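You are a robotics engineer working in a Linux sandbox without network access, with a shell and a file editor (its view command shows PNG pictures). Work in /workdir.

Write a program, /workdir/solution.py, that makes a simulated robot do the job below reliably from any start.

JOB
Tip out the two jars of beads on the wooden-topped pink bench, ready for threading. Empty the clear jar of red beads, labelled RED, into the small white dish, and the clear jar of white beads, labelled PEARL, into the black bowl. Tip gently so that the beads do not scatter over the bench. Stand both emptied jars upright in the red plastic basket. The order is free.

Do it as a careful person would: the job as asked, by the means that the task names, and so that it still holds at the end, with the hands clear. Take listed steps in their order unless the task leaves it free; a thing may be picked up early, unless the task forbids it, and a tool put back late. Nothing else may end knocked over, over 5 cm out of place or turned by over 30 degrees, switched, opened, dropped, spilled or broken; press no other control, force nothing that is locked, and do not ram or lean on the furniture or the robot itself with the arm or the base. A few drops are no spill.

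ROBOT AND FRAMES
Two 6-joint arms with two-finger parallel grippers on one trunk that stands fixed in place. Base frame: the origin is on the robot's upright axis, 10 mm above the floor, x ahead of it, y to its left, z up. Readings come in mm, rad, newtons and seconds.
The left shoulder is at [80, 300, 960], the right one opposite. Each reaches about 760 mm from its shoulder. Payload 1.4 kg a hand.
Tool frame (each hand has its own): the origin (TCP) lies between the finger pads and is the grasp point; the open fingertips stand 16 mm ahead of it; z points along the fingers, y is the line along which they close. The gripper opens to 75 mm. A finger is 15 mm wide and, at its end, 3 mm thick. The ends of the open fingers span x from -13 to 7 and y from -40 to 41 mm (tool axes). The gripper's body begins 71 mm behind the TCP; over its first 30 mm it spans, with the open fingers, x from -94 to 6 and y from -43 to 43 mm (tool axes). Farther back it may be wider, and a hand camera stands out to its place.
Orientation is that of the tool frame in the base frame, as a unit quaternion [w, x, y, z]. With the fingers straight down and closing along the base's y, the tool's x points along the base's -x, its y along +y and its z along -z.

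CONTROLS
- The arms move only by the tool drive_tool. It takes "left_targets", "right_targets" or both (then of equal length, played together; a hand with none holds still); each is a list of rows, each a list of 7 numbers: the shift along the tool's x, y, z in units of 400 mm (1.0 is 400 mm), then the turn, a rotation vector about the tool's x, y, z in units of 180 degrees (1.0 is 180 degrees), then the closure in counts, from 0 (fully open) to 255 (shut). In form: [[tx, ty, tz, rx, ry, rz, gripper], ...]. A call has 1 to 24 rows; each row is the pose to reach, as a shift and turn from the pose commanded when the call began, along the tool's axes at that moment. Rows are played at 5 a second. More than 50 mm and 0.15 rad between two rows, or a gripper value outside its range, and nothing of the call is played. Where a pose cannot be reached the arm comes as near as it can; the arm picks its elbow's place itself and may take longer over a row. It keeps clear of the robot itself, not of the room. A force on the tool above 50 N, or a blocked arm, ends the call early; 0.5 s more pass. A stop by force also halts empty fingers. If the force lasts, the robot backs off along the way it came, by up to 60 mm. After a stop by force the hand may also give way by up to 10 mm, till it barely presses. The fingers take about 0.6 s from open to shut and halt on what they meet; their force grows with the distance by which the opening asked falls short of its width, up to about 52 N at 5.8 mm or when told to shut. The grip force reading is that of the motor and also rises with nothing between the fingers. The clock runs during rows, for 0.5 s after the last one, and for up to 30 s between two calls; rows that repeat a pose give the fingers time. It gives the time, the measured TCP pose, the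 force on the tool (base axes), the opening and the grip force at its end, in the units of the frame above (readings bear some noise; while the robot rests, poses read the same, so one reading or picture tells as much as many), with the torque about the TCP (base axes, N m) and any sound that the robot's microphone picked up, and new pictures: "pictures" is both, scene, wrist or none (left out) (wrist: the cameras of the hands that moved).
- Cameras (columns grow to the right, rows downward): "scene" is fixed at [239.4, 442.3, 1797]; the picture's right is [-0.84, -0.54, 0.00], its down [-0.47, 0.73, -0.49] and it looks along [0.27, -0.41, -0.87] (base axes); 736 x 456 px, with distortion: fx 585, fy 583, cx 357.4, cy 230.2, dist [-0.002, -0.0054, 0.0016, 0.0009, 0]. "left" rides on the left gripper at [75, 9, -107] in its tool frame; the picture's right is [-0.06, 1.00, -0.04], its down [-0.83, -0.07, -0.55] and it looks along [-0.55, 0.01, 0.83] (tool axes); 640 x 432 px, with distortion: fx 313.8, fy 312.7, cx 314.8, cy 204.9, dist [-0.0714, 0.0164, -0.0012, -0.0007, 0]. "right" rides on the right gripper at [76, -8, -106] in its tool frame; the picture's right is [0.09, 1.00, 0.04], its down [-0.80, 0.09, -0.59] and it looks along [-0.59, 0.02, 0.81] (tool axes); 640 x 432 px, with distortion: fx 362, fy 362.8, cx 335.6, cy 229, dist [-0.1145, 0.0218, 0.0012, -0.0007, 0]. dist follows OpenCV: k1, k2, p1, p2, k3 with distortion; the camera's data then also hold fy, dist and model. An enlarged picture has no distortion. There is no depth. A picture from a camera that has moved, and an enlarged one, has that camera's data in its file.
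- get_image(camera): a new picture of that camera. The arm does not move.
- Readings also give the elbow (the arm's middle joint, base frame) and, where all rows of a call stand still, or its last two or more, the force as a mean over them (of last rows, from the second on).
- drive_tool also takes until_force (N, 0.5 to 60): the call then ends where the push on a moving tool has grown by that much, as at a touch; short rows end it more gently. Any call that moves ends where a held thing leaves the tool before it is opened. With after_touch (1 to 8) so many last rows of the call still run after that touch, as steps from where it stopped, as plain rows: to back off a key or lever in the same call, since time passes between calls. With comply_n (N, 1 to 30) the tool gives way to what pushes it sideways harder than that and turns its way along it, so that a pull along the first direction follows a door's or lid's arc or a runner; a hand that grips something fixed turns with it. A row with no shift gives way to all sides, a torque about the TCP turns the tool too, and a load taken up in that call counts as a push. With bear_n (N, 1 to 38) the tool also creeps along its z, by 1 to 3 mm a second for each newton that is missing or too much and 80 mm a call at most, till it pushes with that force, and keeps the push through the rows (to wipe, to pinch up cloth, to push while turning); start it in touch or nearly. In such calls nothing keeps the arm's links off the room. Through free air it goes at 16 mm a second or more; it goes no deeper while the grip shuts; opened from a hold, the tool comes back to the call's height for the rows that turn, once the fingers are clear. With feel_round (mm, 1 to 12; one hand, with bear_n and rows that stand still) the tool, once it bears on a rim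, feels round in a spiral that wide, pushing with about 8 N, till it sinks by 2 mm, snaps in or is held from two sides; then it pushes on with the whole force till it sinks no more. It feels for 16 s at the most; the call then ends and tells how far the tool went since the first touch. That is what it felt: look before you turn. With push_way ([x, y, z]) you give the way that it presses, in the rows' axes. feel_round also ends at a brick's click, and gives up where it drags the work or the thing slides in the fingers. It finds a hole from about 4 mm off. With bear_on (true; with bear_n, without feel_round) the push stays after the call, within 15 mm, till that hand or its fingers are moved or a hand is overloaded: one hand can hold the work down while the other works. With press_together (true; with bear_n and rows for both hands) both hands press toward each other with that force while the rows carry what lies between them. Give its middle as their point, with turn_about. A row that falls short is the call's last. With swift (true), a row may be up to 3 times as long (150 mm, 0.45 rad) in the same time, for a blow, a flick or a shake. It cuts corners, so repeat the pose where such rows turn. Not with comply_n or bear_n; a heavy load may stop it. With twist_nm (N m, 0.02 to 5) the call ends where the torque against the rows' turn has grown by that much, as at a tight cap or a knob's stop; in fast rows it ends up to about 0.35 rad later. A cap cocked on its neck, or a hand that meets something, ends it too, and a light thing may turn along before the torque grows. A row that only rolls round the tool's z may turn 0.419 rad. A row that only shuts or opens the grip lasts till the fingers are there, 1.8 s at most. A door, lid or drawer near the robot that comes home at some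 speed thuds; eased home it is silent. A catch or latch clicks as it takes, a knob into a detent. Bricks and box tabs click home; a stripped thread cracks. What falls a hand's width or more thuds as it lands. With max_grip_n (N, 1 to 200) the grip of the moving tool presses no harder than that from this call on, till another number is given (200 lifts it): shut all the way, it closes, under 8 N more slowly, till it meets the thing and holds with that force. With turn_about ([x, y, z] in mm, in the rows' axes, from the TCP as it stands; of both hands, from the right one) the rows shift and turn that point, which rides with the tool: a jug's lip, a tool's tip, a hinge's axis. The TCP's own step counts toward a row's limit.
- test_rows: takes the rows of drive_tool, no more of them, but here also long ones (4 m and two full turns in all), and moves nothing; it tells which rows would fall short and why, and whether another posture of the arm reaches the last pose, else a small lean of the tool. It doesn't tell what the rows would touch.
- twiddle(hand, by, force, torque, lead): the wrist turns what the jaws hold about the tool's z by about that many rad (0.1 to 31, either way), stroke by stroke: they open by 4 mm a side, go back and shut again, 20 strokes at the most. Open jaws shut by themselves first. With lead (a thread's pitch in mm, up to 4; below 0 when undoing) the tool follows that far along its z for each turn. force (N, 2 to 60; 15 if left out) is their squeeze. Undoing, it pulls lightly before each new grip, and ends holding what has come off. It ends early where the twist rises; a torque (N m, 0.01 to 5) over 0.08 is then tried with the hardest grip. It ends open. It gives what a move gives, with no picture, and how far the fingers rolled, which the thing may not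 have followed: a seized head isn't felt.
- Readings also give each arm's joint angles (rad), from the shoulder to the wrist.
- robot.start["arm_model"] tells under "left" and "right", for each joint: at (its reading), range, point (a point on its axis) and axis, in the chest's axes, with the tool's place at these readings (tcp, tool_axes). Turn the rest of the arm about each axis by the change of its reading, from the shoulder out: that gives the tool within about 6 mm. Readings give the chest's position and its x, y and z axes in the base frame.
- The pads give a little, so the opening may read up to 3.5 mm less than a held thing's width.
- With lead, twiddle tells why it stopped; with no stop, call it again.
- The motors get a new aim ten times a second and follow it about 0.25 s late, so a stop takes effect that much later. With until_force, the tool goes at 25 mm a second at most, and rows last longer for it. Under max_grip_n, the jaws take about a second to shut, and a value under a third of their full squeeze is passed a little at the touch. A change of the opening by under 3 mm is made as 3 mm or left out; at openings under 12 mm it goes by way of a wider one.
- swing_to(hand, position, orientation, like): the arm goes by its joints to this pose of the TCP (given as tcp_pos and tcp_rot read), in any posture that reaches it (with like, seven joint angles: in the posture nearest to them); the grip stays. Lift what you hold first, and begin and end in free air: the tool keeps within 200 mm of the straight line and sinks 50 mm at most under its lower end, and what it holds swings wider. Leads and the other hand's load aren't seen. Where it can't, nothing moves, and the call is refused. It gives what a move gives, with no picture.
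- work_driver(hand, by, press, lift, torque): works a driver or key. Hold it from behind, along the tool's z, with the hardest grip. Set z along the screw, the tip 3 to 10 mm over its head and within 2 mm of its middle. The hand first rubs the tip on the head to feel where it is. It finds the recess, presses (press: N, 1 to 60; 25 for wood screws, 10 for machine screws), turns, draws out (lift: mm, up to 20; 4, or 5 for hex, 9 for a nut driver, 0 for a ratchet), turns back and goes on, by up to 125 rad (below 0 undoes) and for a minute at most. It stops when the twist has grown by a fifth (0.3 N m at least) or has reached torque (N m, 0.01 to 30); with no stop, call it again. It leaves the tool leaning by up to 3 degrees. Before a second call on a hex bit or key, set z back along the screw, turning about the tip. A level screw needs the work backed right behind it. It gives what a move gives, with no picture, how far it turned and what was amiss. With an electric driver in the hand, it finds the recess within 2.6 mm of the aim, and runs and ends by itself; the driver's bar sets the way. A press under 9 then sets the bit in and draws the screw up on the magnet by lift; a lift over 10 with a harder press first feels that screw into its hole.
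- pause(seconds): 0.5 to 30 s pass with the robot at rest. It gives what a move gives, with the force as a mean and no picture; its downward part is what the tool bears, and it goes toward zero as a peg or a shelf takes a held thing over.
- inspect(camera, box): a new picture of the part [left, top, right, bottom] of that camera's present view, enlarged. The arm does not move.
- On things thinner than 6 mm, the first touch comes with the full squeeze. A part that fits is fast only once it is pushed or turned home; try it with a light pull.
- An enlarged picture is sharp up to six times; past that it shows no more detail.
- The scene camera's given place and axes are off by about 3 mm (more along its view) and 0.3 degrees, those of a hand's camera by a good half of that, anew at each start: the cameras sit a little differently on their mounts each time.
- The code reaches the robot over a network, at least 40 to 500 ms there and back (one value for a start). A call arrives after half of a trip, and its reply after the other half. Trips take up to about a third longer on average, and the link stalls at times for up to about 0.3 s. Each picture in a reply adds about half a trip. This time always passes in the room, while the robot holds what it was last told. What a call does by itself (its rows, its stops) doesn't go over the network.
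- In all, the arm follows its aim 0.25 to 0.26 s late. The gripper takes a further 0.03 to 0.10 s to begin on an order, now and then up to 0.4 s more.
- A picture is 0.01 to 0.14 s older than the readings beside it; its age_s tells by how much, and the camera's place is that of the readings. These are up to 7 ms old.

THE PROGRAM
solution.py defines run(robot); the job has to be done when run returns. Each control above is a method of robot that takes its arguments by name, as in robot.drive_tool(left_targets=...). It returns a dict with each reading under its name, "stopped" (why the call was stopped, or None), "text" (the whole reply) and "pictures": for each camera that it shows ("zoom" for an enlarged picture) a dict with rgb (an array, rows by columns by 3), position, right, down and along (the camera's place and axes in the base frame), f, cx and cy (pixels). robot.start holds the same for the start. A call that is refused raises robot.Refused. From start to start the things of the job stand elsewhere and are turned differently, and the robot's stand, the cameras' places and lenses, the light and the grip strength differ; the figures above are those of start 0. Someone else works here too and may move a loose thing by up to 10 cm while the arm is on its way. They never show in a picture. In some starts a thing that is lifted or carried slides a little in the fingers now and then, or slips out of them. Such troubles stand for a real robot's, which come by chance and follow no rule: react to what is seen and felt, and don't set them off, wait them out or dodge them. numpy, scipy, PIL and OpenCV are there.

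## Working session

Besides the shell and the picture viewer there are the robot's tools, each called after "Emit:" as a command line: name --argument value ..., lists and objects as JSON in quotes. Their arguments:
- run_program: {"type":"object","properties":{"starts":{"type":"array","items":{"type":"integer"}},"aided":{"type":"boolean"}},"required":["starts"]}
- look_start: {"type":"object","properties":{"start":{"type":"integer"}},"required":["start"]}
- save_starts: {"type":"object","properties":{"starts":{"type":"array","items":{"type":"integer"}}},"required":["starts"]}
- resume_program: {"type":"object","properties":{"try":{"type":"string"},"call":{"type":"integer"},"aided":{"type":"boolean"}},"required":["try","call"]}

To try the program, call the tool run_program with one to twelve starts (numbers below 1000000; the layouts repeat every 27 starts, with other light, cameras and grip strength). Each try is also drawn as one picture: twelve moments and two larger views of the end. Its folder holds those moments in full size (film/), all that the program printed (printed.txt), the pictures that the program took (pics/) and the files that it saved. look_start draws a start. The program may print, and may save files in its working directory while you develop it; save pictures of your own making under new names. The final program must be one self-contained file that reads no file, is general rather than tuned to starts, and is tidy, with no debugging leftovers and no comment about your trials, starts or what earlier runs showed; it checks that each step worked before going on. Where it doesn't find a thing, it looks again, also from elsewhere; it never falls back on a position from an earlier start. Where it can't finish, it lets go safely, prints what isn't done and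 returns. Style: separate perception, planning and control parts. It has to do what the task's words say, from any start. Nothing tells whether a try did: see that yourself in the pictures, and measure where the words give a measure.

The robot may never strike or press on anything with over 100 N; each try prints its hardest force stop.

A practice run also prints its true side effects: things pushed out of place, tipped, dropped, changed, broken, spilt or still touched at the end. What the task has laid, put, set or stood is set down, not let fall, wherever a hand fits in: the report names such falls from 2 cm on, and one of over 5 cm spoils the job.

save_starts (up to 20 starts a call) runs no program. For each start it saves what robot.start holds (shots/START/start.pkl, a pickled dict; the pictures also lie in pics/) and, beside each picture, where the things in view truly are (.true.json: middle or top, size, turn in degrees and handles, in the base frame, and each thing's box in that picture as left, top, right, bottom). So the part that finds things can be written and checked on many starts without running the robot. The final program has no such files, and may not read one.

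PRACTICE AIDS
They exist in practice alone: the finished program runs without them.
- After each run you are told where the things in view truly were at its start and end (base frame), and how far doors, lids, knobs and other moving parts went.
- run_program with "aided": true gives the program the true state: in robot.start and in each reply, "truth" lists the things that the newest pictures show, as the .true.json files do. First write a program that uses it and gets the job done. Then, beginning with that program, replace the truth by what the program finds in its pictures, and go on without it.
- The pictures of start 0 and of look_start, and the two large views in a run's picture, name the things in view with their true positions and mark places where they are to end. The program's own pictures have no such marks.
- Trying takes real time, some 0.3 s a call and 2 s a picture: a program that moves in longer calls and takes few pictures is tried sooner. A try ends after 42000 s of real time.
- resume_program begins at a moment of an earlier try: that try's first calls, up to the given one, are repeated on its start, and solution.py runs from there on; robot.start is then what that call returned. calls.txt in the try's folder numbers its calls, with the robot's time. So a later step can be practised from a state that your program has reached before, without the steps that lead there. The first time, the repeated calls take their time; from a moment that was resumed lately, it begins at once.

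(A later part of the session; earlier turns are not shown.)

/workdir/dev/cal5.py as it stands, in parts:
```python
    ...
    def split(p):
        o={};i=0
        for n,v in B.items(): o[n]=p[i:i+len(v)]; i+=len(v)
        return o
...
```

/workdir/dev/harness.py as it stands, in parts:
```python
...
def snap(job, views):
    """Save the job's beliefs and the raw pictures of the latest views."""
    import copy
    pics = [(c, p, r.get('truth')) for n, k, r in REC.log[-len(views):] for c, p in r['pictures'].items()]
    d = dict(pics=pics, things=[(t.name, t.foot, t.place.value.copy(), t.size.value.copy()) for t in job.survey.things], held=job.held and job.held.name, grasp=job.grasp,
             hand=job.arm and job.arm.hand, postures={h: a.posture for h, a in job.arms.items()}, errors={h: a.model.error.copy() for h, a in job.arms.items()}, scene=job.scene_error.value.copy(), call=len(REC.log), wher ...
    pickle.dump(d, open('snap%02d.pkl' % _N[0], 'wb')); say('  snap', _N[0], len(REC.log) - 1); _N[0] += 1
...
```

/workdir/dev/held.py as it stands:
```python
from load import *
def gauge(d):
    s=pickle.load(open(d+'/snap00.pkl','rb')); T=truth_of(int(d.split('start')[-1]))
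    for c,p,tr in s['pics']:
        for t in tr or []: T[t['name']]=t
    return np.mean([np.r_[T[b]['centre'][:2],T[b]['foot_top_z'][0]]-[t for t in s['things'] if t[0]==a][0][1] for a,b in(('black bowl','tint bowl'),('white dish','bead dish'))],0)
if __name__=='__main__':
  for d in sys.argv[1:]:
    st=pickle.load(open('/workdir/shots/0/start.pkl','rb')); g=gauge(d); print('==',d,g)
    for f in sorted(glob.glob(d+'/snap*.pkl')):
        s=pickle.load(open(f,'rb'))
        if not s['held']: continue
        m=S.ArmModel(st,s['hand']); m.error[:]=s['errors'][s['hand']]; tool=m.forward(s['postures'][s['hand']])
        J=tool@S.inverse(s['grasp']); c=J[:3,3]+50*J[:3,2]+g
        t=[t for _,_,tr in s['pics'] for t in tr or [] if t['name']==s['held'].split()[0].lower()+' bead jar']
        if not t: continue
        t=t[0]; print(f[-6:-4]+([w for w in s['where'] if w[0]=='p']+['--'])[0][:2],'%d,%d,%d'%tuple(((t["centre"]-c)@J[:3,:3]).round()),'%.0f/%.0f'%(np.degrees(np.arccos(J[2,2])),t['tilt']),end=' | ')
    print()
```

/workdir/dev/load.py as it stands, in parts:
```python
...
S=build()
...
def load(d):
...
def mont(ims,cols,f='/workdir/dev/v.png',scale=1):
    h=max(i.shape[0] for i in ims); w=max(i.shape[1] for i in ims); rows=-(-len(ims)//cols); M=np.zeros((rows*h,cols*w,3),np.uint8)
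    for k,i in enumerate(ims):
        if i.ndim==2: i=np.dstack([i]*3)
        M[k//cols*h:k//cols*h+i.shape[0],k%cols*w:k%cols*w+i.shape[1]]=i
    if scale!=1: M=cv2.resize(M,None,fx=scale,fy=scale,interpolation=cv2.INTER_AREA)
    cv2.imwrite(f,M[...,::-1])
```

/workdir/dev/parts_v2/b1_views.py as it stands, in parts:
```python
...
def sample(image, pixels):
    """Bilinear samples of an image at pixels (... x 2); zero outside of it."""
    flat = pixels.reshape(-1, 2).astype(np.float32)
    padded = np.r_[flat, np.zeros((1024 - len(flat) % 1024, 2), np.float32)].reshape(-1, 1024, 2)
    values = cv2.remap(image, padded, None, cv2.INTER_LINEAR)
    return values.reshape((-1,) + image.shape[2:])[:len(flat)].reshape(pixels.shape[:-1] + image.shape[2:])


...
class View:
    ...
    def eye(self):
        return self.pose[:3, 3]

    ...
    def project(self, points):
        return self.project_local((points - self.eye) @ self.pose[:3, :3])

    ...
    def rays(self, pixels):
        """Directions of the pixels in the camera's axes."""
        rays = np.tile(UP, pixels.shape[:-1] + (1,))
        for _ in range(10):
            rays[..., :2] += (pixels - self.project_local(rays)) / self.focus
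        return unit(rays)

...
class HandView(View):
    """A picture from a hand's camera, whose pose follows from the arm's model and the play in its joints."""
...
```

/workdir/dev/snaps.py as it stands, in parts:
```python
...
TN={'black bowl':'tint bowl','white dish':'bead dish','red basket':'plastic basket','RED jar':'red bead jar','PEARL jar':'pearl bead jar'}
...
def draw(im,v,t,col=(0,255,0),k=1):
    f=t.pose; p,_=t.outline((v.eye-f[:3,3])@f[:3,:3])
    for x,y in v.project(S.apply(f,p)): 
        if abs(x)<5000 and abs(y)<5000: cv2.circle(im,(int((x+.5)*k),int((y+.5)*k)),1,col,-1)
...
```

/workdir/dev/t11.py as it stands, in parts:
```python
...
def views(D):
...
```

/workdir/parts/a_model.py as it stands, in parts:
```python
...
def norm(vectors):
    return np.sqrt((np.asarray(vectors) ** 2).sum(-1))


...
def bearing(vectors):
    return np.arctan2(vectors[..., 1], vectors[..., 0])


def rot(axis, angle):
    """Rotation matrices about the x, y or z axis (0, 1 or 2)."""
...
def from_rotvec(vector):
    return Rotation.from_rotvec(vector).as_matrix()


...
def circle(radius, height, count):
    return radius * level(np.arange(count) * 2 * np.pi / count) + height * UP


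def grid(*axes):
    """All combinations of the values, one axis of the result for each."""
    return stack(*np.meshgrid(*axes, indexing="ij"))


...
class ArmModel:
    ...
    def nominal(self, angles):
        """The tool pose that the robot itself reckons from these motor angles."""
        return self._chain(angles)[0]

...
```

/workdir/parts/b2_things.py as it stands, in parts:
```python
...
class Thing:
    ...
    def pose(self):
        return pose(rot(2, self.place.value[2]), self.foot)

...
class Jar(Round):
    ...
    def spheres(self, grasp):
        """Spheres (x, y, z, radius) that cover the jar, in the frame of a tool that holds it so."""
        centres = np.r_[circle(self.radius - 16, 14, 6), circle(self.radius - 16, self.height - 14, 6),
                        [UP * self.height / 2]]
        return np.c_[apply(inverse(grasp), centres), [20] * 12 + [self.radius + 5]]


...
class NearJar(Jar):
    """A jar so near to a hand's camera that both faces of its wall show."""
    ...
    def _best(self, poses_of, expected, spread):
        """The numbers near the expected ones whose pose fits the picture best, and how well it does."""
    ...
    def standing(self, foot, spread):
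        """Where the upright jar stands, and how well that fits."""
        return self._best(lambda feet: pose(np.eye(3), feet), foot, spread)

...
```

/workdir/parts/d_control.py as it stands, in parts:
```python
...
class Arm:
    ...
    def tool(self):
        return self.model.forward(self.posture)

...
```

```bash
cd /workdir && cat parts/b1_views.py parts/b2_things.py; cat dev/load.py; ls runs/013_start159/pics | head -80 | tr '\n' ' '
```

```text
# -------------------------------------------------------- perception: pictures

TO_TINT = np.float32([[1, 0, 0], [-1, -1, 1], [0, 1, 0]])  # from log RGB to redness, blueness and lightness
CONTRAST = np.float32([1.5, 1.5, 1.0])                     # how much a change of each makes an edge


def sample(image, pixels):
    """Bilinear samples of an image at pixels (... x 2); zero outside of it."""
    flat = pixels.reshape(-1, 2).astype(np.float32)
    padded = np.r_[flat, np.zeros((1024 - len(flat) % 1024, 2), np.float32)].reshape(-1, 1024, 2)
    values = cv2.remap(image, padded, None, cv2.INTER_LINEAR)
    return values.reshape((-1,) + image.shape[2:])[:len(flat)].reshape(pixels.shape[:-1] + image.shape[2:])


def blur(image, width):
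    return cv2.GaussianBlur(np.float32(image), (0, 0), width)


def ramp(values, zero, one):
    return np.clip((values - zero) / (one - zero), 0, 1)


class View:
    """A picture and its camera, whose pose depends on some estimates."""

    def __init__(self, picture, estimates):
        self.rgb, self.estimates = picture["rgb"], estimates
        self.pose = self.locate()
        self.focus = np.array([picture["f"], picture.get("fy", picture["f"])])
        self.centre = np.array([picture["cx"], picture["cy"]])
        self.distortion = np.array(picture.get("dist", np.zeros(5)), float)
        self.smooth = blur(self.rgb, 0.8) + 10
        self.tint = np.log(self.smooth) @ TO_TINT
        self.clear = np.zeros(self.rgb.shape[:2], np.float32)  # 1 where the robot hides nothing
        self.clear[3:-3, 3:-3] = 1

    def locate(self):
        raise NotImplementedError

    @property
    def eye(self):
        return self.pose[:3, 3]

    @cached_property
    def colours(self):
        """For each colour, how well each pixel has it (0 to 1)."""
        redness, blueness, lightness = cv2.split(self.tint)
        red, wood = ramp(redness, 0.3, 0.55), ramp(blueness, -0.2, -0.34)
        pale = ramp(lightness, 4.1, 4.5) * (1 - wood) * ramp(blueness, 0.25, 0.1)
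        return {"red": red * ramp(redness + blueness, 0.1, 0.3), "black": ramp(lightness, 4.5, 4.0) * (1 - red),
                "white": pale * ramp(redness, 0.25, 0.12), "milky": pale, "wood": wood * ramp(redness, 0.6, 0.45)}

    @cached_property
    def edges(self):
        """The direction of the edge at each pixel as a vector at twice its angle, of length 0 to 1."""
        across, down = (cv2.Sobel(self.tint * CONTRAST, -1, *order) / 8 for order in ((1, 0), (0, 1)))
        energy = (across ** 2 + down ** 2).sum(2) + 0.02 ** 2
        return blur(cv2.merge([(down ** 2 - across ** 2).sum(2) / energy, -2 * (across * down).sum(2) / energy]), 0.8)

    @cached_property
    def crisp_edges(self):
        """The edges without the broad ones of shading."""
        return self.edges - 0.8 * blur(self.edges, 6)

    def speckle(self, points):
        """How mottled the picture is at the points, as over a heap of beads; None if they are hidden."""
        pixels = self.project(points)
        pixels = pixels[sample(self.clear, pixels) > 0.99]
        if len(pixels) < 0.7 * len(points):
            return None
        width = self.focus[0] * 1.2 / norm(points.mean(0) - self.eye)
        lightness = blur(self.tint[..., 2], width)
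        across, down = (cv2.Sobel(lightness, -1, *order) * width / 8 for order in ((1, 0), (0, 1)))
        a, b, c = (sample(blur(product_, 2 * width), pixels) for product_ in (across ** 2, across * down, down ** 2))
        return np.median(np.sqrt(np.abs(a + c - np.hypot(a - c, 2 * b))))

    def project(self, points):
        return self.project_local((points - self.eye) @ self.pose[:3, :3])

    def project_local(self, points):
        depth = np.maximum(points[..., 2], 1e-3)
        x, y = np.clip(points[..., 0] / depth, -9, 9), np.clip(points[..., 1] / depth, -9, 9)
        k1, k2, p1, p2, k3 = self.distortion
        r2 = np.minimum(x * x + y * y, 2.5)
        gain = 1 + r2 * (k1 + r2 * (k2 + r2 * k3))
        return self.centre + self.focus * stack(x * gain + 2 * p1 * x * y + p2 * (r2 + 2 * x * x),
                                                y * gain + 2 * p2 * x * y + p1 * (r2 + 2 * y * y))

    def rays(self, pixels):
        """Directions of the pixels in the camera's axes."""
        rays = np.tile(UP, pixels.shape[:-1] + (1,))
        for _ in range(10):
            rays[..., :2] += (pixels - self.project_local(rays)) / self.focus
        return unit(rays)

    def hide(self, centres, radii):
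        """Mark the pixels that these spheres cover."""
        for centre, radius in zip(centres, radii):
            ray = centre - self.eye
            if ray @ self.pose[:3, 2] > radius:
                across = unit(np.cross(ray, self.pose[:3, 1]))
                axes = np.c_[across, np.cross(unit(ray), across), unit(ray)]
                outline = self.project(apply(pose(axes, centre), circle(radius, 0, 12)))
                cv2.fillPoly(self.clear, [np.int32(outline)], 0)


class SceneView(View):
    """A picture from the fixed camera, whose given pose is off by a small turn and shift."""

    def __init__(self, picture, error):
        self.given, self.error = camera_pose(picture), error
        super().__init__(picture, [error])

    def locate(self):
        return pose(from_rotvec(self.error.value[:3]) @ self.given[:3, :3], self.given[:3, 3] + self.error.value[3:])


class HandView(View):
    """A picture from a hand's camera, whose pose follows from the arm's model and the play in its joints."""

    def __init__(self, picture, model, angles, link_angles, load):
        picture['state'] = (model.hand, angles, link_angles, load, model.error.copy())  #dbg
        self.model, self.angles = model, link_angles
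        self.torque = model.weight_torque(angles, load)
        self.mount = inverse(model.nominal(angles)) @ camera_pose(picture)
        self.play = Estimate(np.zeros(6), np.array([0.12, 0.06, 0.06, 0.08, 0.1, 0.1]) * DEG)
        super().__init__(picture, [model.calibration, self.play])
        self.hide(apply(self.tool, model.hand_spheres[:, :3]), 1.25 * model.hand_spheres[:, 3] + 2)

    @property
    def tool(self):
        error = self.model.error
        return self.model.forward(self.angles + error[:6] + error[6:12] * self.torque + self.play.value)

    def locate(self):
        return self.tool @ self.mount @ self.model.mount_error


# ---------------------------------------------------------- perception: things

class Thing:
    """A thing of the job. It stands on a level base, and its frame is at the middle of its foot."""

    HEADINGS = [0.0]

    def __init__(self, name, colour, base, size, size_spread):
        self.name, self.colour, self.base = name, colour, base
        self.place = Estimate(np.zeros(3), [30, 30, 0.2])  # x, y, heading
        self.size = Estimate(size, size_spread)
        self.raised = 0.0

    @property
    def estimates(self):
        return [self.base, self.place, self.size]

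    @property
    def foot(self):
        return np.r_[self.place.value[:2], self.base.value + self.raised]

    @property
    def pose(self):
        return pose(rot(2, self.place.value[2]), self.foot)

    @property
    def height(self):
        return self.size.value[2]

    def silhouette(self, view):
        """The pixels of the view that the thing covers, and a little more."""
        rim = self.outline(np.array([1e3, 0, 0]))[0]
        pixels = view.project(apply(self.pose, np.r_[rim, rim * [1, 1, 0]]))
        mask = cv2.fillPoly(np.zeros_like(view.clear), [cv2.convexHull(np.int32(pixels.round()))], 1)
        return cv2.dilate(mask, np.ones((7, 7)))

    def colour_match(self, views, poses):
        """For each pose, how far the thing's colour shows within it and not around it."""
        shares = []
        for probes in self.probes():
            points, hits, seen = apply(poses, probes), 0, 0
            for view in views:
                pixels = view.project(points)
                clear = sample(view.clear, pixels)
                hits += (sample(view.colours[self.colour], pixels) * clear).mean(-1)
                seen += clear.mean(-1)
            shares.append(hits / np.maximum(seen, 0.4 + 0.25 * len(views)))
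        return shares[0] - 0.5 * shares[1]

    def edge_match(self, views, poses, crisp=False):
        """For each pose, how far the thing's outline runs along edges."""
        hits, seen = 0, 0
        for view in views:
            points, directions = self.outline(apply(inverse(poses), view.eye[None])[..., 0, :])
            pixels = view.project(apply(poses, points))
            x, y = np.moveaxis(unit(view.project(apply(poses, points + directions)) - pixels), -1, 0)
            clear = sample(view.clear, pixels)
            edges = sample(view.crisp_edges if crisp else view.edges, pixels)
            hits += ((edges * stack(x * x - y * y, 2 * x * y)).sum(-1) * clear).mean(-1)
            seen += clear.mean(-1)
        return hits / np.maximum(seen, 0.4 + 0.25 * len(views))

    def match(self, views, poses):
        return self.edge_match(views, poses) * ramp(self.colour_match(views, poses), 0, 0.7)

    def best_of(self, views, places, jitter, favour=0.0):
        """Refine the likeliest of the places (x, y, z, heading); gives the best match and its place."""
        def poses():
            return pose(rot(2, places[:, 3]), places[:, :3])

        places = np.c_[places, np.zeros(len(places)) + favour]
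        places = places[np.argsort(-self.colour_match(views, poses()))[:500]]
        random = np.random.default_rng(0)
        jitter = np.r_[jitter, 0]
        for copies, keep in ((3, 100), (6, 30), (10, 10), (15, 1)):
            places = np.repeat(places, copies, 0) + random.uniform(-1, 1, (copies * len(places), 5)) * jitter
            scores = self.match(views, poses()) + places[:, 4]
            places, jitter = places[np.argsort(-scores)[:keep]], 0.55 * jitter
        return scores.max(), places[0, :4]

    def search(self, views, middle, reach, others=(), rise=0.0):
        """The best match and its place around `middle`, apart from the other things."""
        step = self.size.value[0] / 4
        offsets = np.arange(-reach, reach, step)
        places = grid(offsets, offsets, [0], self.HEADINGS).reshape(-1, 4)
        places = places[norm(places[:, :2]) <= reach] + np.r_[middle[:2], self.base.value, 0]
        for other in others:
            places = places[other.footprint(places[:, :3]) > 20]
        jitter = [step, step, rise, 0.4 * (len(self.HEADINGS) > 1)]
        return self.best_of(views, places, jitter, -norm(places[:, :2] - middle[:2]) / 5000)

    def put(self, place):
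        self.place.value[:] = self.place.mean[:] = place[[0, 1, 3]]


class Round(Thing):
    """An open cup. Its size is its radius at the rim, how much less that is at the foot, and its height."""

    WALL = 1.8

    @property
    def radius(self):
        return self.size.value[0]

    def _face(self, eyes, rim, insets, floor, sides):
        """Points of one face's edges, and the edges' directions: along the rim, the foot and the two sides.

        `rim` holds angles from the side that faces the eye, and `insets` how far the points lie within the wall.
        """
        radius, taper, height = self.size.value
        heights = np.r_[np.full(len(rim), height), np.full(10, floor), np.tile(np.linspace(6, height - 4, sides), 2)]
        level_radius = radius - taper * (1 - eyes[..., None, 2] / height)
        half = np.arccos(np.minimum(level_radius / norm(eyes[..., None, :2]), 1))
        angles = bearing(eyes)[..., None] + np.r_[rim, np.zeros(10 + 2 * sides)]
        angles = angles + half * np.r_[0 * rim, np.linspace(-0.9, 0.9, 10), np.repeat([-1, 1], sides)]
        outward = level(angles)
        radii = radius - taper * (1 - heights / height) - insets
        on_side = np.arange(len(heights))[:, None] >= len(rim) + 10
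        directions = np.where(on_side, UP + taper / height * outward, level(angles + np.pi / 2))
        return radii[:, None] * outward + heights[:, None] * UP, directions

    def outline(self, eyes):
        """Points of the edges that show from the eyes, and the edges' directions, in the thing's frame."""
        rim = np.arange(32) * np.pi / 16
        return self._face(eyes, rim, self.WALL * np.r_[ramp(np.cos(rim), 0.1, 0.5), np.zeros(30)], 0, 10)

    def probes(self):
        """Points within the thing and points around it."""
        within = np.r_[circle(0.7 * self.radius, 0.6 * self.height, 7), circle(0.2 * self.radius, 25, 3)]
        return within, circle(self.radius + 30, self.height / 2, 8)

    def footprint(self, points):
        """Horizontal distance from the thing's side, below zero within it."""
        return norm((points - self.foot)[..., :2]) - self.radius

    def distance(self, points):
        return corner_distance(self.footprint(points), points[..., 2] - self.foot[2] - self.height)


class Jar(Round):
    """A clear cup, whose floor shows through its wall."""

    FLOOR = 4.0
    EMPTY_WEIGHT, FULL_WEIGHT = 0.4, 2.3  # N

    def outline(self, eyes):
        return self._face(eyes, np.arange(32) * np.pi / 16, self.WALL / 3, self.FLOOR, 10)

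    def spheres(self, grasp):
        """Spheres (x, y, z, radius) that cover the jar, in the frame of a tool that holds it so."""
        centres = np.r_[circle(self.radius - 16, 14, 6), circle(self.radius - 16, self.height - 14, 6),
                        [UP * self.height / 2]]
        return np.c_[apply(inverse(grasp), centres), [20] * 12 + [self.radius + 5]]


def side_grasp(pitch, height, short, roll=0.0):
    """The tool's pose in the jar's frame: pitched down, at a height, short of the jar's axis, and rolled aside."""
    return pose(rot(0, roll) @ rot(1, np.pi / 2 + pitch), stack(-short, 0, height))


def grasp_numbers(grasp):
    """The pitch, height, shortfall and roll of a grasp."""
    return np.array([np.arctan2(-grasp[2, 2], -grasp[2, 0]), grasp[2, 3], -grasp[0, 3], np.arcsin(grasp[2, 1])])


class NearJar(Jar):
    """A jar so near to a hand's camera that both faces of its wall show."""

    FAIR_MATCH = 0.17

    def __init__(self, jar, view):
        super().__init__(jar.name, jar.colour, jar.base, jar.size.value, np.zeros(3))
        self.view = view

    def outline(self, eyes):
        outer = self._face(eyes, np.linspace(-1.3, 1.3, 14), 0, 1, 20)
        inner = self._face(eyes, np.arange(36) * np.pi / 18, self.WALL, self.FLOOR, 20)
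        return np.concatenate([outer, inner], -2)

    def _best(self, poses_of, expected, spread):
        """The numbers near the expected ones whose pose fits the picture best, and how well it does."""
        random = np.random.default_rng(0)
        tries = np.zeros((1, len(expected)))
        for copies, jitter, keep in ((6000, 1, 250), (12, 0.3, 80), (15, 0.15, 25), (25, 0.08, 8), (40, 0.04, 1)):
            tries = np.repeat(tries, copies, 0)
            tries += random.normal(0, jitter, tries.shape) * random.uniform(0.2, 1.3, (len(tries), 1))
            scores = np.concatenate([self.edge_match([self.view], poses_of(expected + part * spread), crisp=True)
                                     for part in np.array_split(tries, 10)])
            best = np.argsort(0.025 * np.log1p(norm(tries) ** 2) - scores)[:keep]
            tries = tries[best]
        return expected + tries[0] * spread, scores[best[0]]

    def standing(self, foot, spread):
        """Where the upright jar stands, and how well that fits."""
        return self._best(lambda feet: pose(np.eye(3), feet), foot, spread)

    def held(self, grasp):
        """How the jar sits in the fingers, where it can slide and pivot, and how well that fits."""
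        def poses_of(seats):
            return self.view.tool @ inverse(shifted(side_grasp(*seats[:, :4].T), stack(0, seats[:, 4], 0)))

        seat, score = self._best(poses_of, np.r_[grasp_numbers(grasp), 0], np.array([6 * DEG, 7, 7, 4 * DEG, 1.5]))
        return side_grasp(*seat[:4]), score


class Basket(Thing):
    """An open box. Its size is half its width, half its length, and its height."""

    HEADINGS = np.arange(0, np.pi, 0.35)
    FLOOR = 4.0

    def outline(self, eyes):
        """Points of the rim and its directions, in the basket's frame."""
        turns = np.repeat(np.arange(4) * np.pi / 2, 16)
        directions = level(turns + np.pi / 2)
        along = np.tile(np.linspace(-0.92, 0.92, 16), 4)[:, None]
        return (level(turns) + along * directions + UP) * self.size.value, directions

    def probes(self):
        rim = self.outline(None)[0][::5]
        return rim * [0.8, 0.85, 0.3], rim * [1.5, 1.35, 0.5]

    def footprint(self, points):
        local = np.abs((points - self.foot) @ self.pose[:3, :3]) - self.size.value
        return corner_distance(local[..., 0], local[..., 1])

    def distance(self, points):
        return corner_distance(np.abs(self.footprint(points) + 3) - 3, points[..., 2] - self.foot[2] - self.height)
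import pickle,sys,glob,numpy as np,cv2,importlib,time,re
sys.path.insert(0,'/workdir')
np.set_printoptions(suppress=True,linewidth=220,precision=2)
import types
def build(*names):
    S=types.ModuleType('S'); sys.modules['S']=S; S.say=print
    for f in sorted(glob.glob('/workdir/parts/*.py')): exec(compile(open(f).read(),f,'exec'),S.__dict__)
    return S
S=build()
SURVEYS=sorted(glob.glob('/workdir/runs/00[78]_start*'),key=lambda s:int(s.split('start')[1]))
NAMES={'red jar':'red bead jar','pearl jar':'pearl bead jar','dish':'bead dish','bowl':'tint bowl','basket':'plastic basket'}
def truth_of(n):
    import json
    T={}
    for k in (n%27,n%27+27):
        for f in glob.glob(f'/workdir/shots/{k}/**/*.true.json',recursive=True):
            d=json.load(open(f)); d=d if isinstance(d,list) else d['things']
            for t in d: T[t['name']]=t
    return T
def load(d):
    if isinstance(d,int): d=[s for s in SURVEYS if s.endswith('start%d'%d)][0]
    log=pickle.load(open(d+'/log.pkl','rb')); st=log[0][2]
    models={h:S.ArmModel(st,h) for h in S.HANDS}; T=truth_of(int(d.split('start')[-1].strip('/'))); hv=[]; sc=[]; zo=[]
    for n,k,r in log:
        for t in r.get('truth',[]): T.setdefault(t['name'],t)
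        if n=='start': continue
        for c,p in r.get('pictures',{}).items():
            if c=='scene': sc.append(p)
            elif c=='zoom': zo.append(p)
            elif 'state' in p: hv.append(p)
    return types.SimpleNamespace(models=models,truth=T,hand=hv,scene=sc,zoom=zo,start=st,log=log,name=d.split('/')[-1])
def mont(ims,cols,f='/workdir/dev/v.png',scale=1):
    h=max(i.shape[0] for i in ims); w=max(i.shape[1] for i in ims); rows=-(-len(ims)//cols); M=np.zeros((rows*h,cols*w,3),np.uint8)
    for k,i in enumerate(ims):
        if i.ndim==2: i=np.dstack([i]*3)
        M[k//cols*h:k//cols*h+i.shape[0],k%cols*w:k%cols*w+i.shape[1]]=i
    if scale!=1: M=cv2.resize(M,None,fx=scale,fy=scale,interpolation=cv2.INTER_AREA)
    cv2.imwrite(f,M[...,::-1])
000_left.json 000_left.png 000_right.json 000_right.png 000_scene.json 000_scene.png 004_scene.json 004_scene.png 005_left.json 005_left.png 007_left.json 007_left.png 010_left.json 010_left.png 012_left.json 012_left.png 016_left.json 016_left.png 019_left.json 019_left.png 021_left.json 021_left.png 024_left.json 024_left.png 028_right.json 028_right.png 030_right.json 030_right.png 033_right.json 033_right.png 035_right.json 035_right.png 038_right.json 038_right.png 040_right.json 040_right.png 043_right.json 043_right.png 045_right.json 045_right.png 048_right.json 048_right.png 049_scene.json 049_scene.png 051_right.json 051_right.png 052_scene.json 052_scene.png 054_right.json 054_right.png 056_right.json 056_right.png 060_right.json 060_right.png 064_right.json 064_right.png 065_scene.json 065_scene.png 069_right.json 069_right.png 070_scene.json 070_scene.png 072_right.json 072_right.png 073_scene.json 073_scene.png 079_right.json 079_right.png 083_scene.json 083_scene.png 087_right.json 087_right.png 088_scene.json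 088_scene.png 090_right.json 090_right.png 091_scene.json 091_scene.png 099_right.json 099_right.png 
```

```bash
cd /workdir && cat dev/harness.py; cat > dev/t38.py <<'E'
from snaps import *
n=int(sys.argv[1]); k=int(sys.argv[2]); calls=list(map(int,sys.argv[3:]))
o=snap(n,k); log=pickle.load(open(o.dir+'/log.pkl','rb')); g=gauge(o.dir)
ims=[]
import json,os
for c in calls:
    name,kw,r=log[c]
    (cam,p),=r['pictures'].items()
    print(c,cam,list(p.keys()), getattr(p.get('rgb'),'shape',None))
E
python3 dev/t38.py 159 13 92 95 97 101; sed -n 90,104p runs/013_start159/calls.txt | cut -c1-150
```

```text
import pickle, time, traceback
np.set_printoptions(suppress=True, linewidth=220, precision=2)
_LOG = None
_T0 = time.time()
def say(*a):
    print('%4d' % (time.time() - _T0), *a, file=_LOG, flush=True)
class Rec:
    def __init__(s, robot): s.r = robot; s.log = [('start', {}, robot.start)]; s.start = robot.start; s.Refused = robot.Refused
    def __getattr__(s, n):
        def f(**k):
            r = getattr(s.r, n)(**k); s.log.append((n, k, r)); return r
        return f
if 'run' in globals():
    _run = run
    def run(robot):
        global _LOG, REC
        _LOG = open('dbg.txt', 'w'); REC = robot = Rec(robot)
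        try: _run(robot)
        except Exception: say(traceback.format_exc()); print('CRASH', traceback.format_exc()[-300:])
        finally:
            import resource; say("END MB", resource.getrusage(0).ru_maxrss // 1024, "cpu", round(time.process_time())); pickle.dump(robot.log, open("log.pkl", "wb"))
_N = [0]
def snap(job, views):
    """Save the job's beliefs and the raw pictures of the latest views."""
    import copy
    pics = [(c, p, r.get('truth')) for n, k, r in REC.log[-len(views):] for c, p in r['pictures'].items()]
    d = dict(pics=pics, things=[(t.name, t.foot, t.place.value.copy(), t.size.value.copy()) for t in job.survey.things], held=job.held and job.held.name, grasp=job.grasp,
             hand=job.arm and job.arm.hand, postures={h: a.posture for h, a in job.arms.items()}, errors={h: a.model.error.copy() for h, a in job.arms.items()}, scene=job.scene_error.value.copy(), call=len(REC.log), where=[f.name for f in traceback.extract_stack()[-4:-1]])
    pickle.dump(d, open('snap%02d.pkl' % _N[0], 'wb')); say('  snap', _N[0], len(REC.log) - 1); _N[0] += 1
def describe(s, m):
    g = s.grasp; d = '%s %s %.2f' % (s.action, s.hand[0], s.risk) + ' p%.0f h%.0f s%.0f' % (np.degrees(np.arcsin(-g[2, 2])), g[2, 3], -g[0, 3])
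    if s.action == 'pour': return d + ' ' + str(s.target[:2] / DEG) + str(s.target[2:])
    r = s.target[:3, 3] - m.origin
    return d + ' r%.0f y%.0f' % (norm(r[:2]), (bearing(s.target[:3, 0]) - bearing(r)) / DEG) + ' @%.0f,%.0f' % tuple(s.target[:2, 3])
92 right ['position', 'right', 'down', 'along', 'f', 'cx', 'cy', 'fy', 'dist', 'model', 'age_s', 'rgb', 'state'] (432, 640, 3)
95 right ['position', 'right', 'down', 'along', 'f', 'cx', 'cy', 'fy', 'dist', 'model', 'age_s', 'rgb', 'state'] (432, 640, 3)
97 right ['position', 'right', 'down', 'along', 'f', 'cx', 'cy', 'fy', 'dist', 'model', 'age_s', 'rgb', 'state'] (432, 640, 3)
101 right ['position', 'right', 'down', 'along', 'f', 'cx', 'cy', 'fy', 'dist', 'model', 'age_s', 'rgb', 'state'] (432, 640, 3)
90 187.5 s get_image
91 191.0 s drive_tool
92 191.1 s get_image
93 191.3 s get_image
94 193.3 s drive_tool
95 193.4 s get_image
96 195.6 s drive_tool
97 195.7 s get_image
98 198.0 s drive_tool
99 199.0 s drive_tool
100 200.1 s drive_tool
101 200.2 s get_image
102 205.7 s drive_tool
103 207.7 s drive_tool
104 210.6 s drive_tool
```

```bash
cd /workdir && cat > dev/t38.py <<'E'
from snaps import *
n=int(sys.argv[1]); k=int(sys.argv[2]); name=sys.argv[3]; calls=list(map(int,sys.argv[4:]))
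o=snap(n,k); log=pickle.load(open(o.dir+'/log.pkl','rb')); g=gauge(o.dir); print('gauge',g)
jar=[t for t in o.survey.things if t.name.startswith(name)][0]; foot=jar.foot; print(foot, jar.size.value)
for h in o.models: print(h,o.models[h].error[:12]/S.DEG,o.models[h].error[12:15])
ims=[]
for c in calls:
    _,kw,r=log[c]
    (cam,p),=r['pictures'].items()
    v=S.HandView(p,o.models[cam],*p['state'][1:4])
    tr=[t for t in r['truth'] if t['name']==TN[jar.name]][0]; true=np.r_[tr['centre'][:2],tr['foot_top_z'][0]]-g
    R=S.rot(2,S.bearing(v.tool[:3,2]))
    nj=S.NearJar(jar,v); f,m=nj.standing(foot,8)
    # with tilt free
    def poses(x): return S.pose(S.from_rotvec(np.c_[x[:,3:5],0*x[:,0]]@R.T),x[:,:3]+[0,0,100])@S.pose(np.eye(3),[0,0,-100.])
    x,m2=nj._best(poses,np.r_[f,0,0],np.array([4,4,4,2*S.DEG,2*S.DEG]))
    print(c,'fit-true',(f-true)@R,round(m,2),'free',(x[:3]-true)@R,x[3:]/S.DEG,round(m2,2),'tool',(v.tool[:3,3]-f)@R,'age',p['age_s'],'q',p['state'][1])
    im=v.rgb.copy(); t=types.SimpleNamespace(pose=S.pose(np.eye(3),f),outline=nj.outline); draw(im,v,t); ims.append(im[:260,150:500]); foot=f
mont(ims,4,scale=1.3)
E
python3 dev/t38.py 159 13 RED 92 95 97 101 105
```

```text
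gauge [ 8.42  0.24 -2.83]
[762.46   4.3  856.83] [36.29  3.29 99.19]
left [ 0.32  0.18 -0.3   0.86  1.15 -1.71  0.    0.07  0.05  0.28  0.12  0.  ] [-3.43  1.59  4.91]
right [-0.02  0.4   0.24  4.36  0.99 -0.04  0.    0.07  0.08  0.29  1.09  0.  ] [7.41 2.83 5.46]
92 fit-true [-0.72 -9.56 -5.24] 0.23 free [-0.72 -9.81 -5.27] [ 0.3  -0.06] 0.23 tool [-79.75  13.01 112.82] age 0.088 q [ 0.24  0.93  1.07 -0.3  -0.6  -0.13]
95 fit-true [  3.95 -11.93  -3.79] 0.23 free [  4.39 -12.08  -3.78] [0.14 0.24] 0.23 tool [-76.7    2.18 105.27] age 0.102 q [ 0.25  0.97  1.02 -0.3  -0.54 -0.13]
97 fit-true [  1.28 -17.53  -3.54] 0.2 free [  1.26 -17.36  -3.59] [-0.19  0.03] 0.21 tool [-56.25   5.08  96.9 ] age 0.088 q [ 0.26  1.07  0.85 -0.23 -0.52 -0.13]
101 fit-true [  5.85 -30.99   1.45] 0.19 free [  5.62 -30.77   1.56] [-0.28 -0.67] 0.2 tool [-38.68   8.62  84.8 ] age 0.108 q [ 0.28  1.31  0.41 -0.03 -0.48 -0.1 ]
105 fit-true [ -9.52 -33.2   -4.16] 0.04 free [ -9.55 -32.98  -4.14] [-0.13  0.01] 0.04 tool [-93.66   3.67  99.84] age 0.089 q [ 0.23  0.95  1.09 -0.34 -0.54 -0.11]
```

View /workdir/dev/v.png

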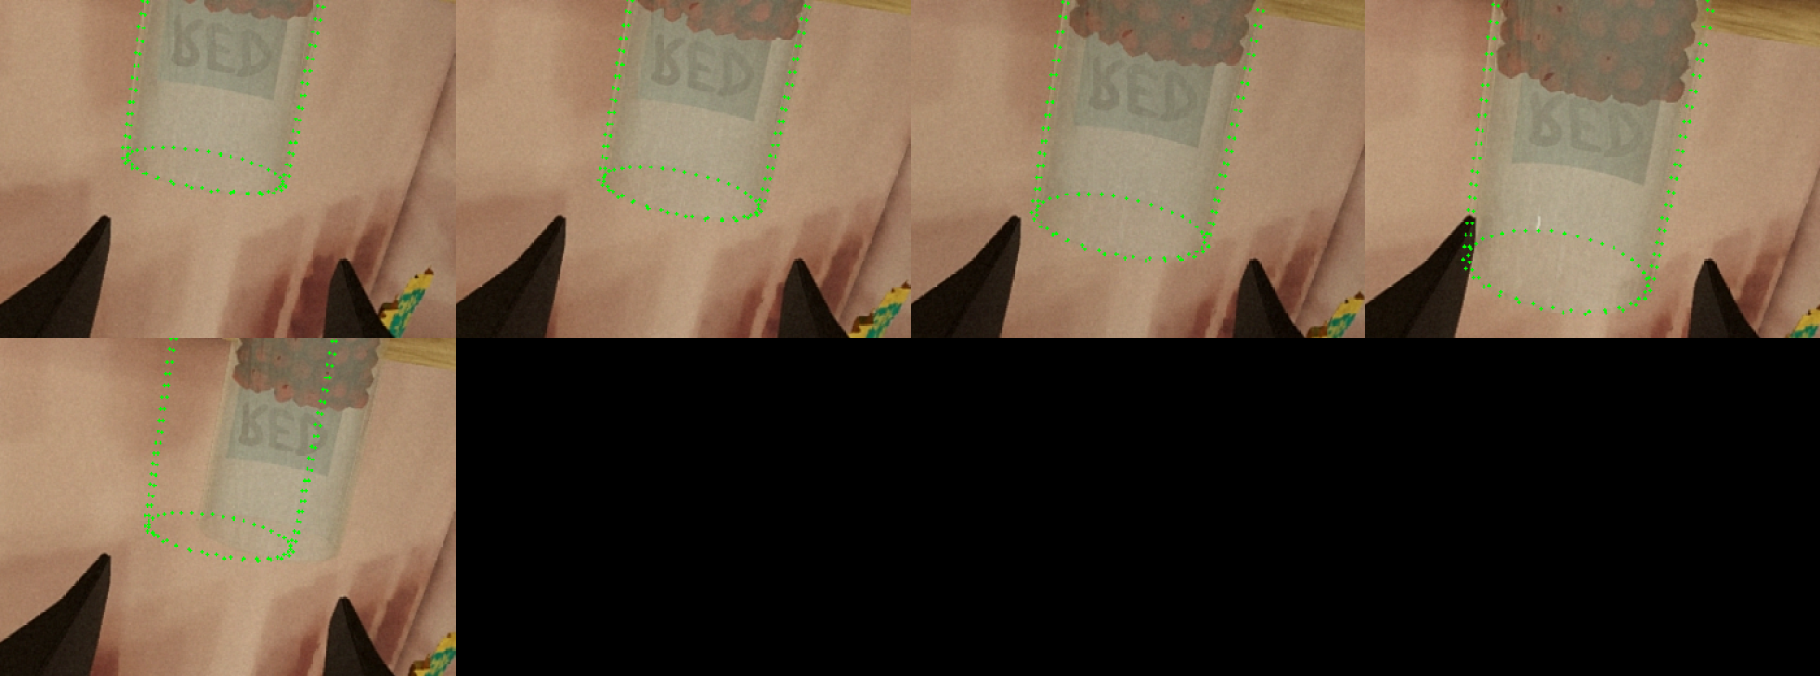

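```bash
cd /workdir && cat > dev/t39.py <<'E'
from snaps import *
# lateral/along/z error of the hand model during each close_in, vs posture
for d in sys.argv[1:]:
    n=int(d.split('start')[-1]); log=pickle.load(open(d+'/log.pkl','rb')); g=gauge(d); o=snap(n,0)
    steps=[(int(l.split()[2]),l.split()[3],l.split()[5],l) for l in open(d+'/dbg.txt') if 'STEP' in l]
    for (a,nm,act,l),(b,*_) in zip(steps,steps[1:]):
        if act!='pick': continue
        jar=[t for t in o.survey.things if t.name.startswith(nm)][0]; out=[]
        for c in range(a,b):
            k,kw,r=log[c]
            if k=='drive_tool' and 'max_grip_n' in kw: break
            if k!='get_image' or kw['camera']=='scene': continue
            (cam,p),=r['pictures'].items(); v=S.HandView(p,o.models[cam],*p['state'][1:4])
            tr=[t for t in r['truth'] if t['name']==TN[jar.name]]
            if not tr: continue
            true=np.r_[tr[0]['centre'][:2],tr[0]['foot_top_z'][0]]-g
            if S.norm(v.tool[:3,3]-true-[0,0,85])>100: continue
            R=S.rot(2,S.bearing(v.tool[:3,2])); f,m=S.NearJar(jar,v).standing(true if not out else true+e,8); e=f-true
            out.append('%d,%d,%d(%.2f q1 %.3f q3 %.2f)'%(*(e@R).round(),m,p['state'][1][0],p['state'][1][2]))
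        print(n,' '.join(l.split()[6:13]),'q5 %.2f'%p['state'][1][4],' '.join(out),'rel',((v.tool[:3,3]-f)@R).round(),r[cam+'_joint angles'][2] if cam+'_joint angles' in r else '')
E
python3 dev/t39.py runs/013* runs/011*
```

```text
140 r 0.28 p20 h88 s0 r608 y-12 q5 0.20 1,1,-2(0.25 q1 -1.124 q3 1.92) 1,2,-3(0.26 q1 -1.147 q3 1.80) 1,2,-3(0.26 q1 -1.168 q3 1.65) rel [ 1. -2. 88.] 0.0
140 r 0.47 p20 h88 s0 r707 y12 q5 -0.30 -1,1,-5(0.27 q1 -1.197 q3 1.34) 0,1,-6(0.23 q1 -1.185 q3 1.18) -2,0,-8(0.21 q1 -1.173 q3 0.90) rel [ 2. -2. 90.] 0.0
150 l 0.21 p25 h88 s0 r686 y0 q5 -0.01 0,-1,-2(0.28 q1 1.148 q3 1.41) 0,0,-3(0.27 q1 1.148 q3 1.26) 0,-2,-3(0.28 q1 1.154 q3 1.01) rel [-1.  2. 87.] 0.0
150 l 0.43 p25 h88 s0 r594 y-36 q5 0.70 -1,-2,-2(0.30 q1 1.194 q3 1.60) -1,-2,-3(0.31 q1 1.155 q3 1.54) -2,-2,-3(0.32 q1 1.112 q3 1.44) rel [-0.  1. 89.] 0.0
154 l 0.83 p21 h92 s24 r748 y-12 q5 0.27 -3,1,-4(0.31 q1 0.105 q3 1.15) -2,1,-5(0.30 q1 0.086 q3 0.95) 3,-1,-2(0.27 q1 0.070 q3 0.54) rel [-28.   1.  89.] 0.0
154 l 0.38 p30 h68 s0 r662 y12 q5 -0.18 -2,1,-3(0.32 q1 -0.119 q3 1.44) -1,2,-3(0.30 q1 -0.106 q3 1.30) -2,2,-4(0.26 q1 -0.091 q3 1.07) rel [ 1. -1. 69.] 0.0
154 l 1.02 p21 h92 s24 r668 y-48 q5 0.98 1,-2,-4(0.37 q1 -0.099 q3 0.82) 0,0,-4(0.34 q1 -0.141 q3 0.75) -1,1,-4(0.28 q1 -0.190 q3 0.62) rel [-20.  -1.  92.] 0.0
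154 l 0.44 p20 h88 s0 r655 y-12 q5 0.28 1,1,-2(0.30 q1 -0.250 q3 1.66) 1,1,-3(0.32 q1 -0.267 q3 1.53) 0,1,-3(0.28 q1 -0.281 q3 1.36) rel [ 1. -0. 88.] 0.0
157 l 0.32 p25 h68 s0 r523 y-48 q5 0.88 0,-1,-4(0.37 q1 0.855 q3 1.74) 0,-1,-4(0.38 q1 0.805 q3 1.72) 1,-1,-5(0.30 q1 0.744 q3 1.67) rel [-1.  0. 70.] 0.0
157 l 0.34 p20 h88 s0 r728 y0 q5 -0.03 0,-2,-8(0.27 q1 0.623 q3 1.22) 0,-2,-9(0.23 q1 0.621 q3 1.00) 2,-2,-8(0.26 q1 0.618 q3 0.64) rel [-2.  0. 87.] 0.0
159 r 0.51 p25 h88 s0 r668 y-24 q5 0.46 -2,-5,-7(0.25 q1 0.410 q3 1.32) -1,-5,-7(0.25 q1 0.377 q3 1.20) 5,-9,-6(0.24 q1 0.346 q3 1.00) rel [-6.  3. 86.] 0.0
159 r 4.67 p12 h92 s24 r758 y24 q5 -0.48 -1,-10,-5(0.23 q1 0.236 q3 1.07) 1,-11,-5(0.22 q1 0.248 q3 1.02) 1,-17,-3(0.20 q1 0.262 q3 0.85) 6,-31,1(0.19 q1 0.279 q3 0.41) rel [-39.   9.  85.] 0.0
159 l 11.80 p12 h92 s18 r763 y-12 q5 0.26 2,0,-10(0.23 q1 -0.290 q3 1.18) 1,-1,-11(0.26 q1 -0.295 q3 0.96) 2,0,-7(0.24 q1 -0.304 q3 0.53) rel [-21.   1.  91.] 0.0
159 l 0.23 p20 h88 s0 r542 y0 q5 -0.92 -1,-2,0(0.30 q1 -0.862 q3 2.23) rel [ 53. -81. 335.] 
159 l 0.23 p20 h88 s0 r542 y0 q5 -0.01 0,1,0(0.30 q1 -0.860 q3 2.23) 2,1,1(0.33 q1 -0.860 q3 2.12) 2,1,1(0.30 q1 -0.860 q3 1.99) rel [-1. -0. 88.] 0.0
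161 l 0.29 p20 h78 s0 r609 y-36 q5 0.76 0,2,-3(0.32 q1 -0.209 q3 1.65) 0,2,-3(0.30 q1 -0.253 q3 1.57) 0,2,-3(0.32 q1 -0.297 q3 1.46) rel [ 0.  0. 79.] 0.0
161 l 1.23 p18 h92 s18 r757 y0 q5 0.02 0,3,-6(0.28 q1 -0.138 q3 1.18) 0,3,-7(0.27 q1 -0.143 q3 0.96) -1,3,-7(0.26 q1 -0.141 q3 0.54) rel [-18.   1.  91.] 0.0
161 l 0.79 p15 h88 s0 r716 y-12 q5 0.28 0,2,-5(0.28 q1 -0.066 q3 1.38) 0,2,-5(0.26 q1 -0.080 q3 1.22) 0,2,-5(0.25 q1 -0.094 q3 0.95) rel [ 0.  2. 88.] 0.0
110 l 1.57 p21 h92 s24 r710 y-24 q5 0.49 -3,0,-7(0.30 q1 -0.016 q3 1.28) -3,0,-9(0.30 q1 -0.040 q3 1.18) 0,0,-7(0.28 q1 -0.073 q3 0.94) rel [-25.   0.  93.] 0.0
110 l 0.84 p15 h88 s0 r652 y-36 q5 0.73 -4,-1,-4(0.24 q1 0.175 q3 1.46) 0,0,-3(0.23 q1 0.134 q3 1.37) -2,0,-7(0.21 q1 0.094 q3 1.21) rel [ 2.  2. 91.] 0.0
110 l 0.92 p15 h92 s18 r760 y-12 q5 0.24 1,0,-8(0.31 q1 -0.009 q3 1.16) 0,0,-8(0.31 q1 -0.026 q3 0.95) -6,-7,2(0.28 q1 -0.042 q3 0.53) rel [-14.   3.  81.] 0.0
110 l 0.44 p25 h88 s0 r674 y-36 q5 0.67 1,0,-5(0.27 q1 0.169 q3 1.08) 1,0,-6(0.29 q1 0.131 q3 0.95) -1,-4,-1(0.32 q1 0.093 q3 0.71) rel [ 0.  3. 85.] 0.0
114 l 0.91 p18 h92 s18 r712 y36 q5 -0.73 0,1,-4(0.21 q1 -0.586 q3 0.97) -1,1,-5(0.20 q1 -0.546 q3 0.82) 0,0,-5(0.19 q1 -0.508 q3 0.52) rel [-20.   1.  92.] 0.0
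114 l 0.49 p20 h88 s0 r609 y12 q5 -0.23 -1,1,-1(0.24 q1 -0.585 q3 1.89) -1,1,-1(0.22 q1 -0.567 q3 1.77) -1,1,-2(0.25 q1 -0.548 q3 1.63) rel [-0. -0. 88.] 0.0
114 l 1.16 p20 h78 s0 r635 y12 q5 -0.25 1,-2,-3(0.21 q1 -0.276 q3 1.76) -4,2,-5(0.23 q1 -0.260 q3 1.65) -4,2,-7(0.20 q1 -0.243 q3 1.48) rel [ 4. -4. 81.] 0.0
115 l 0.58 p25 h78 s0 r712 y0 q5 -0.01 1,1,-2(0.37 q1 -0.211 q3 1.24) 1,0,-4(0.35 q1 -0.211 q3 1.02) 1,1,-4(0.30 q1 -0.215 q3 0.69) rel [-1. -0. 78.] 0.0
115 r 0.05 p35 h88 s0 r662 y-24 q5 0.13 5,4,3(0.14 q1 0.763 q3 1.11) rel [-201.  300.  358.] 
115 r 0.07 p35 h88 s0 r654 y-24 q5 -0.82 5,1,2(0.12 q1 0.742 q3 1.17) rel [-202.   78.  359.] 
115 r 0.06 p35 h88 s0 r654 y-24 q5 0.37 1,-1,1(0.11 q1 0.745 q3 1.18) -1,2,1(0.10 q1 0.716 q3 1.00) 2,1,3(0.12 q1 0.688 q3 0.74) rel [-2. -5. 88.] 0.0
115 l 0.81 p15 h88 s0 r659 y-12 q5 0.24 1,2,-3(0.33 q1 -0.400 q3 1.71) 0,1,-3(0.31 q1 -0.419 q3 1.59) -1,1,-4(0.32 q1 -0.438 q3 1.42) rel [ 1. -0. 89.] 0.0
115 l 0.81 p15 h88 s0 r643 y-12 q5 0.24 1,1,-2(0.31 q1 -0.400 q3 1.81) 0,1,-3(0.33 q1 -0.419 q3 1.69) -2,1,-4(0.34 q1 -0.433 q3 1.53) rel [ 2.  1. 90.] 0.0
117 l 0.20 p30 h78 s0 r596 y-36 q5 0.64 4,-2,-3(0.22 q1 -0.204 q3 1.49) 8,-2,-2(0.23 q1 -0.248 q3 1.40) 7,-1,-3(0.27 q1 -0.291 q3 1.30) rel [-4. -1. 77.] 0.0
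117 l 0.13 p30 h68 s0 r555 y-36 q5 0.66 2,-2,-3(0.31 q1 -0.019 q3 1.74) 2,-2,-3(0.29 q1 -0.063 q3 1.67) 2,-3,-5(0.30 q1 -0.112 q3 1.58) rel [-0.  2. 69.] 0.0
117 l 0.91 p18 h92 s18 r757 y0 q5 0.01 -3,-1,-9(0.27 q1 -0.182 q3 1.14) -2,-1,-9(0.27 q1 -0.183 q3 0.97) 6,-1,-5(0.28 q1 -0.183 q3 0.54) rel [-27.  -0.  87.] 0.0
117 l 0.39 p25 h78 s0 r681 y-0 q5 -0.01 -3,-1,-6(0.29 q1 -0.281 q3 1.44) 0,-1,-6(0.29 q1 -0.279 q3 1.31) 1,-1,-7(0.25 q1 -0.278 q3 1.06) rel [-2.  0. 78.] 0.0
120 l 0.16 p30 h68 s0 r636 y-36 q5 0.62 0,0,-1(0.36 q1 0.005 q3 1.27) 0,1,-1(0.31 q1 -0.042 q3 1.18) 0,0,-1(0.32 q1 -0.080 q3 1.03) rel [ 1. -1. 68.] 0.0
120 l 0.32 p20 h88 s0 r719 y0 q5 -0.02 -1,3,-2(0.34 q1 -0.012 q3 1.29) -1,2,-2(0.32 q1 -0.012 q3 1.10) -1,1,-3(0.30 q1 -0.012 q3 0.79) rel [ 0.  1. 88.] 0.0
129 r 1.33 p35 h88 s0 r681 y12 q5 -0.21 1,1,-3(0.41 q1 0.367 q3 1.09) 2,1,-3(0.28 q1 0.379 q3 0.90) 3,2,-3(0.30 q1 0.394 q3 0.45) rel [-4. -0. 87.] 0.0
129 l 0.68 p25 h88 s0 r631 y48 q5 -0.87 2,3,0(0.33 q1 -0.953 q3 1.00) 1,0,0(0.32 q1 -0.916 q3 0.95) 1,1,-1(0.28 q1 -0.871 q3 0.83) rel [ 0. -2. 89.] 0.0
129 l 1.23 p15 h92 s24 r767 y-12 q5 0.27 1,-1,-4(0.33 q1 -0.223 q3 1.13) 0,-1,-4(0.34 q1 -0.239 q3 0.90) 2,0,-2(0.33 q1 -0.251 q3 0.41) rel [-27.  -3.  80.] 0.0
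129 r 0.47 p15 h88 s0 r721 y24 q5 -0.51 1,1,-1(0.29 q1 0.302 q3 1.16) 0,1,-2(0.25 q1 0.332 q3 0.98) 3,1,-1(0.24 q1 0.360 q3 0.66) rel [-2.  1. 87.] 0.0
```

```bash
cd /workdir && cat > dev/t40.py <<'E'
from snaps import *
o=snap(159,13); log=pickle.load(open(o.dir+'/log.pkl','rb'))
V={}
for c in (89,92,95,97,101,105):
    r=log[c][2]; p=r['pictures']['right']; V[c]=S.HandView(p,o.models['right'],*p['state'][1:4])
    print(c,r['right_joint angles'],r['right_tcp_pos'],o.models['right'].nominal(p['state'][1])[:3,3],r['right_wrist_force'],r['right_wrist_torque'],V[c].eye)
ref=V[92]
px=S.grid(np.arange(640),np.arange(432)).transpose(1,0,2); rays=ref.rays(px)@ref.pose[:3,:3].T
ims=[]
for c in (95,97,101,105):
    v=V[c]; w=S.sample(v.rgb,v.project(ref.eye+rays*2500)); a=ref.rgb.copy(); a[...,1]=w[...,0]; a[...,2]=w[...,0]; ims.append(a[100:,320:])
sv=o.views[0]; im=cv2.resize(sv.rgb,None,fx=3,fy=3); ce,ra=o.models['right'].spheres(o.s['postures']['right'],S.NOTHING)
for p,r,c in zip(sv.project(ce),ra,ce): cv2.circle(im,tuple(np.int32((p+.5)*3)),int(3*r*585/S.norm(c-sv.eye)),(0,255,0),1)
ims.append(im[560:1000,380:820])
mont(ims,5)
E
python3 dev/t40.py
```

```text
Traceback (most recent call last):
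  File "/workdir/dev/t40.py", line 6, in <module>
    print(c,r['right_joint angles'],r['right_tcp_pos'],o.models['right'].nominal(p['state'][1])[:3,3],r['right_wrist_force'],r['right_wrist_torque'],V[c].eye)
            ~^^^^^^^^^^^^^^^^^^^^^^
KeyError: 'right_joint angles'
```

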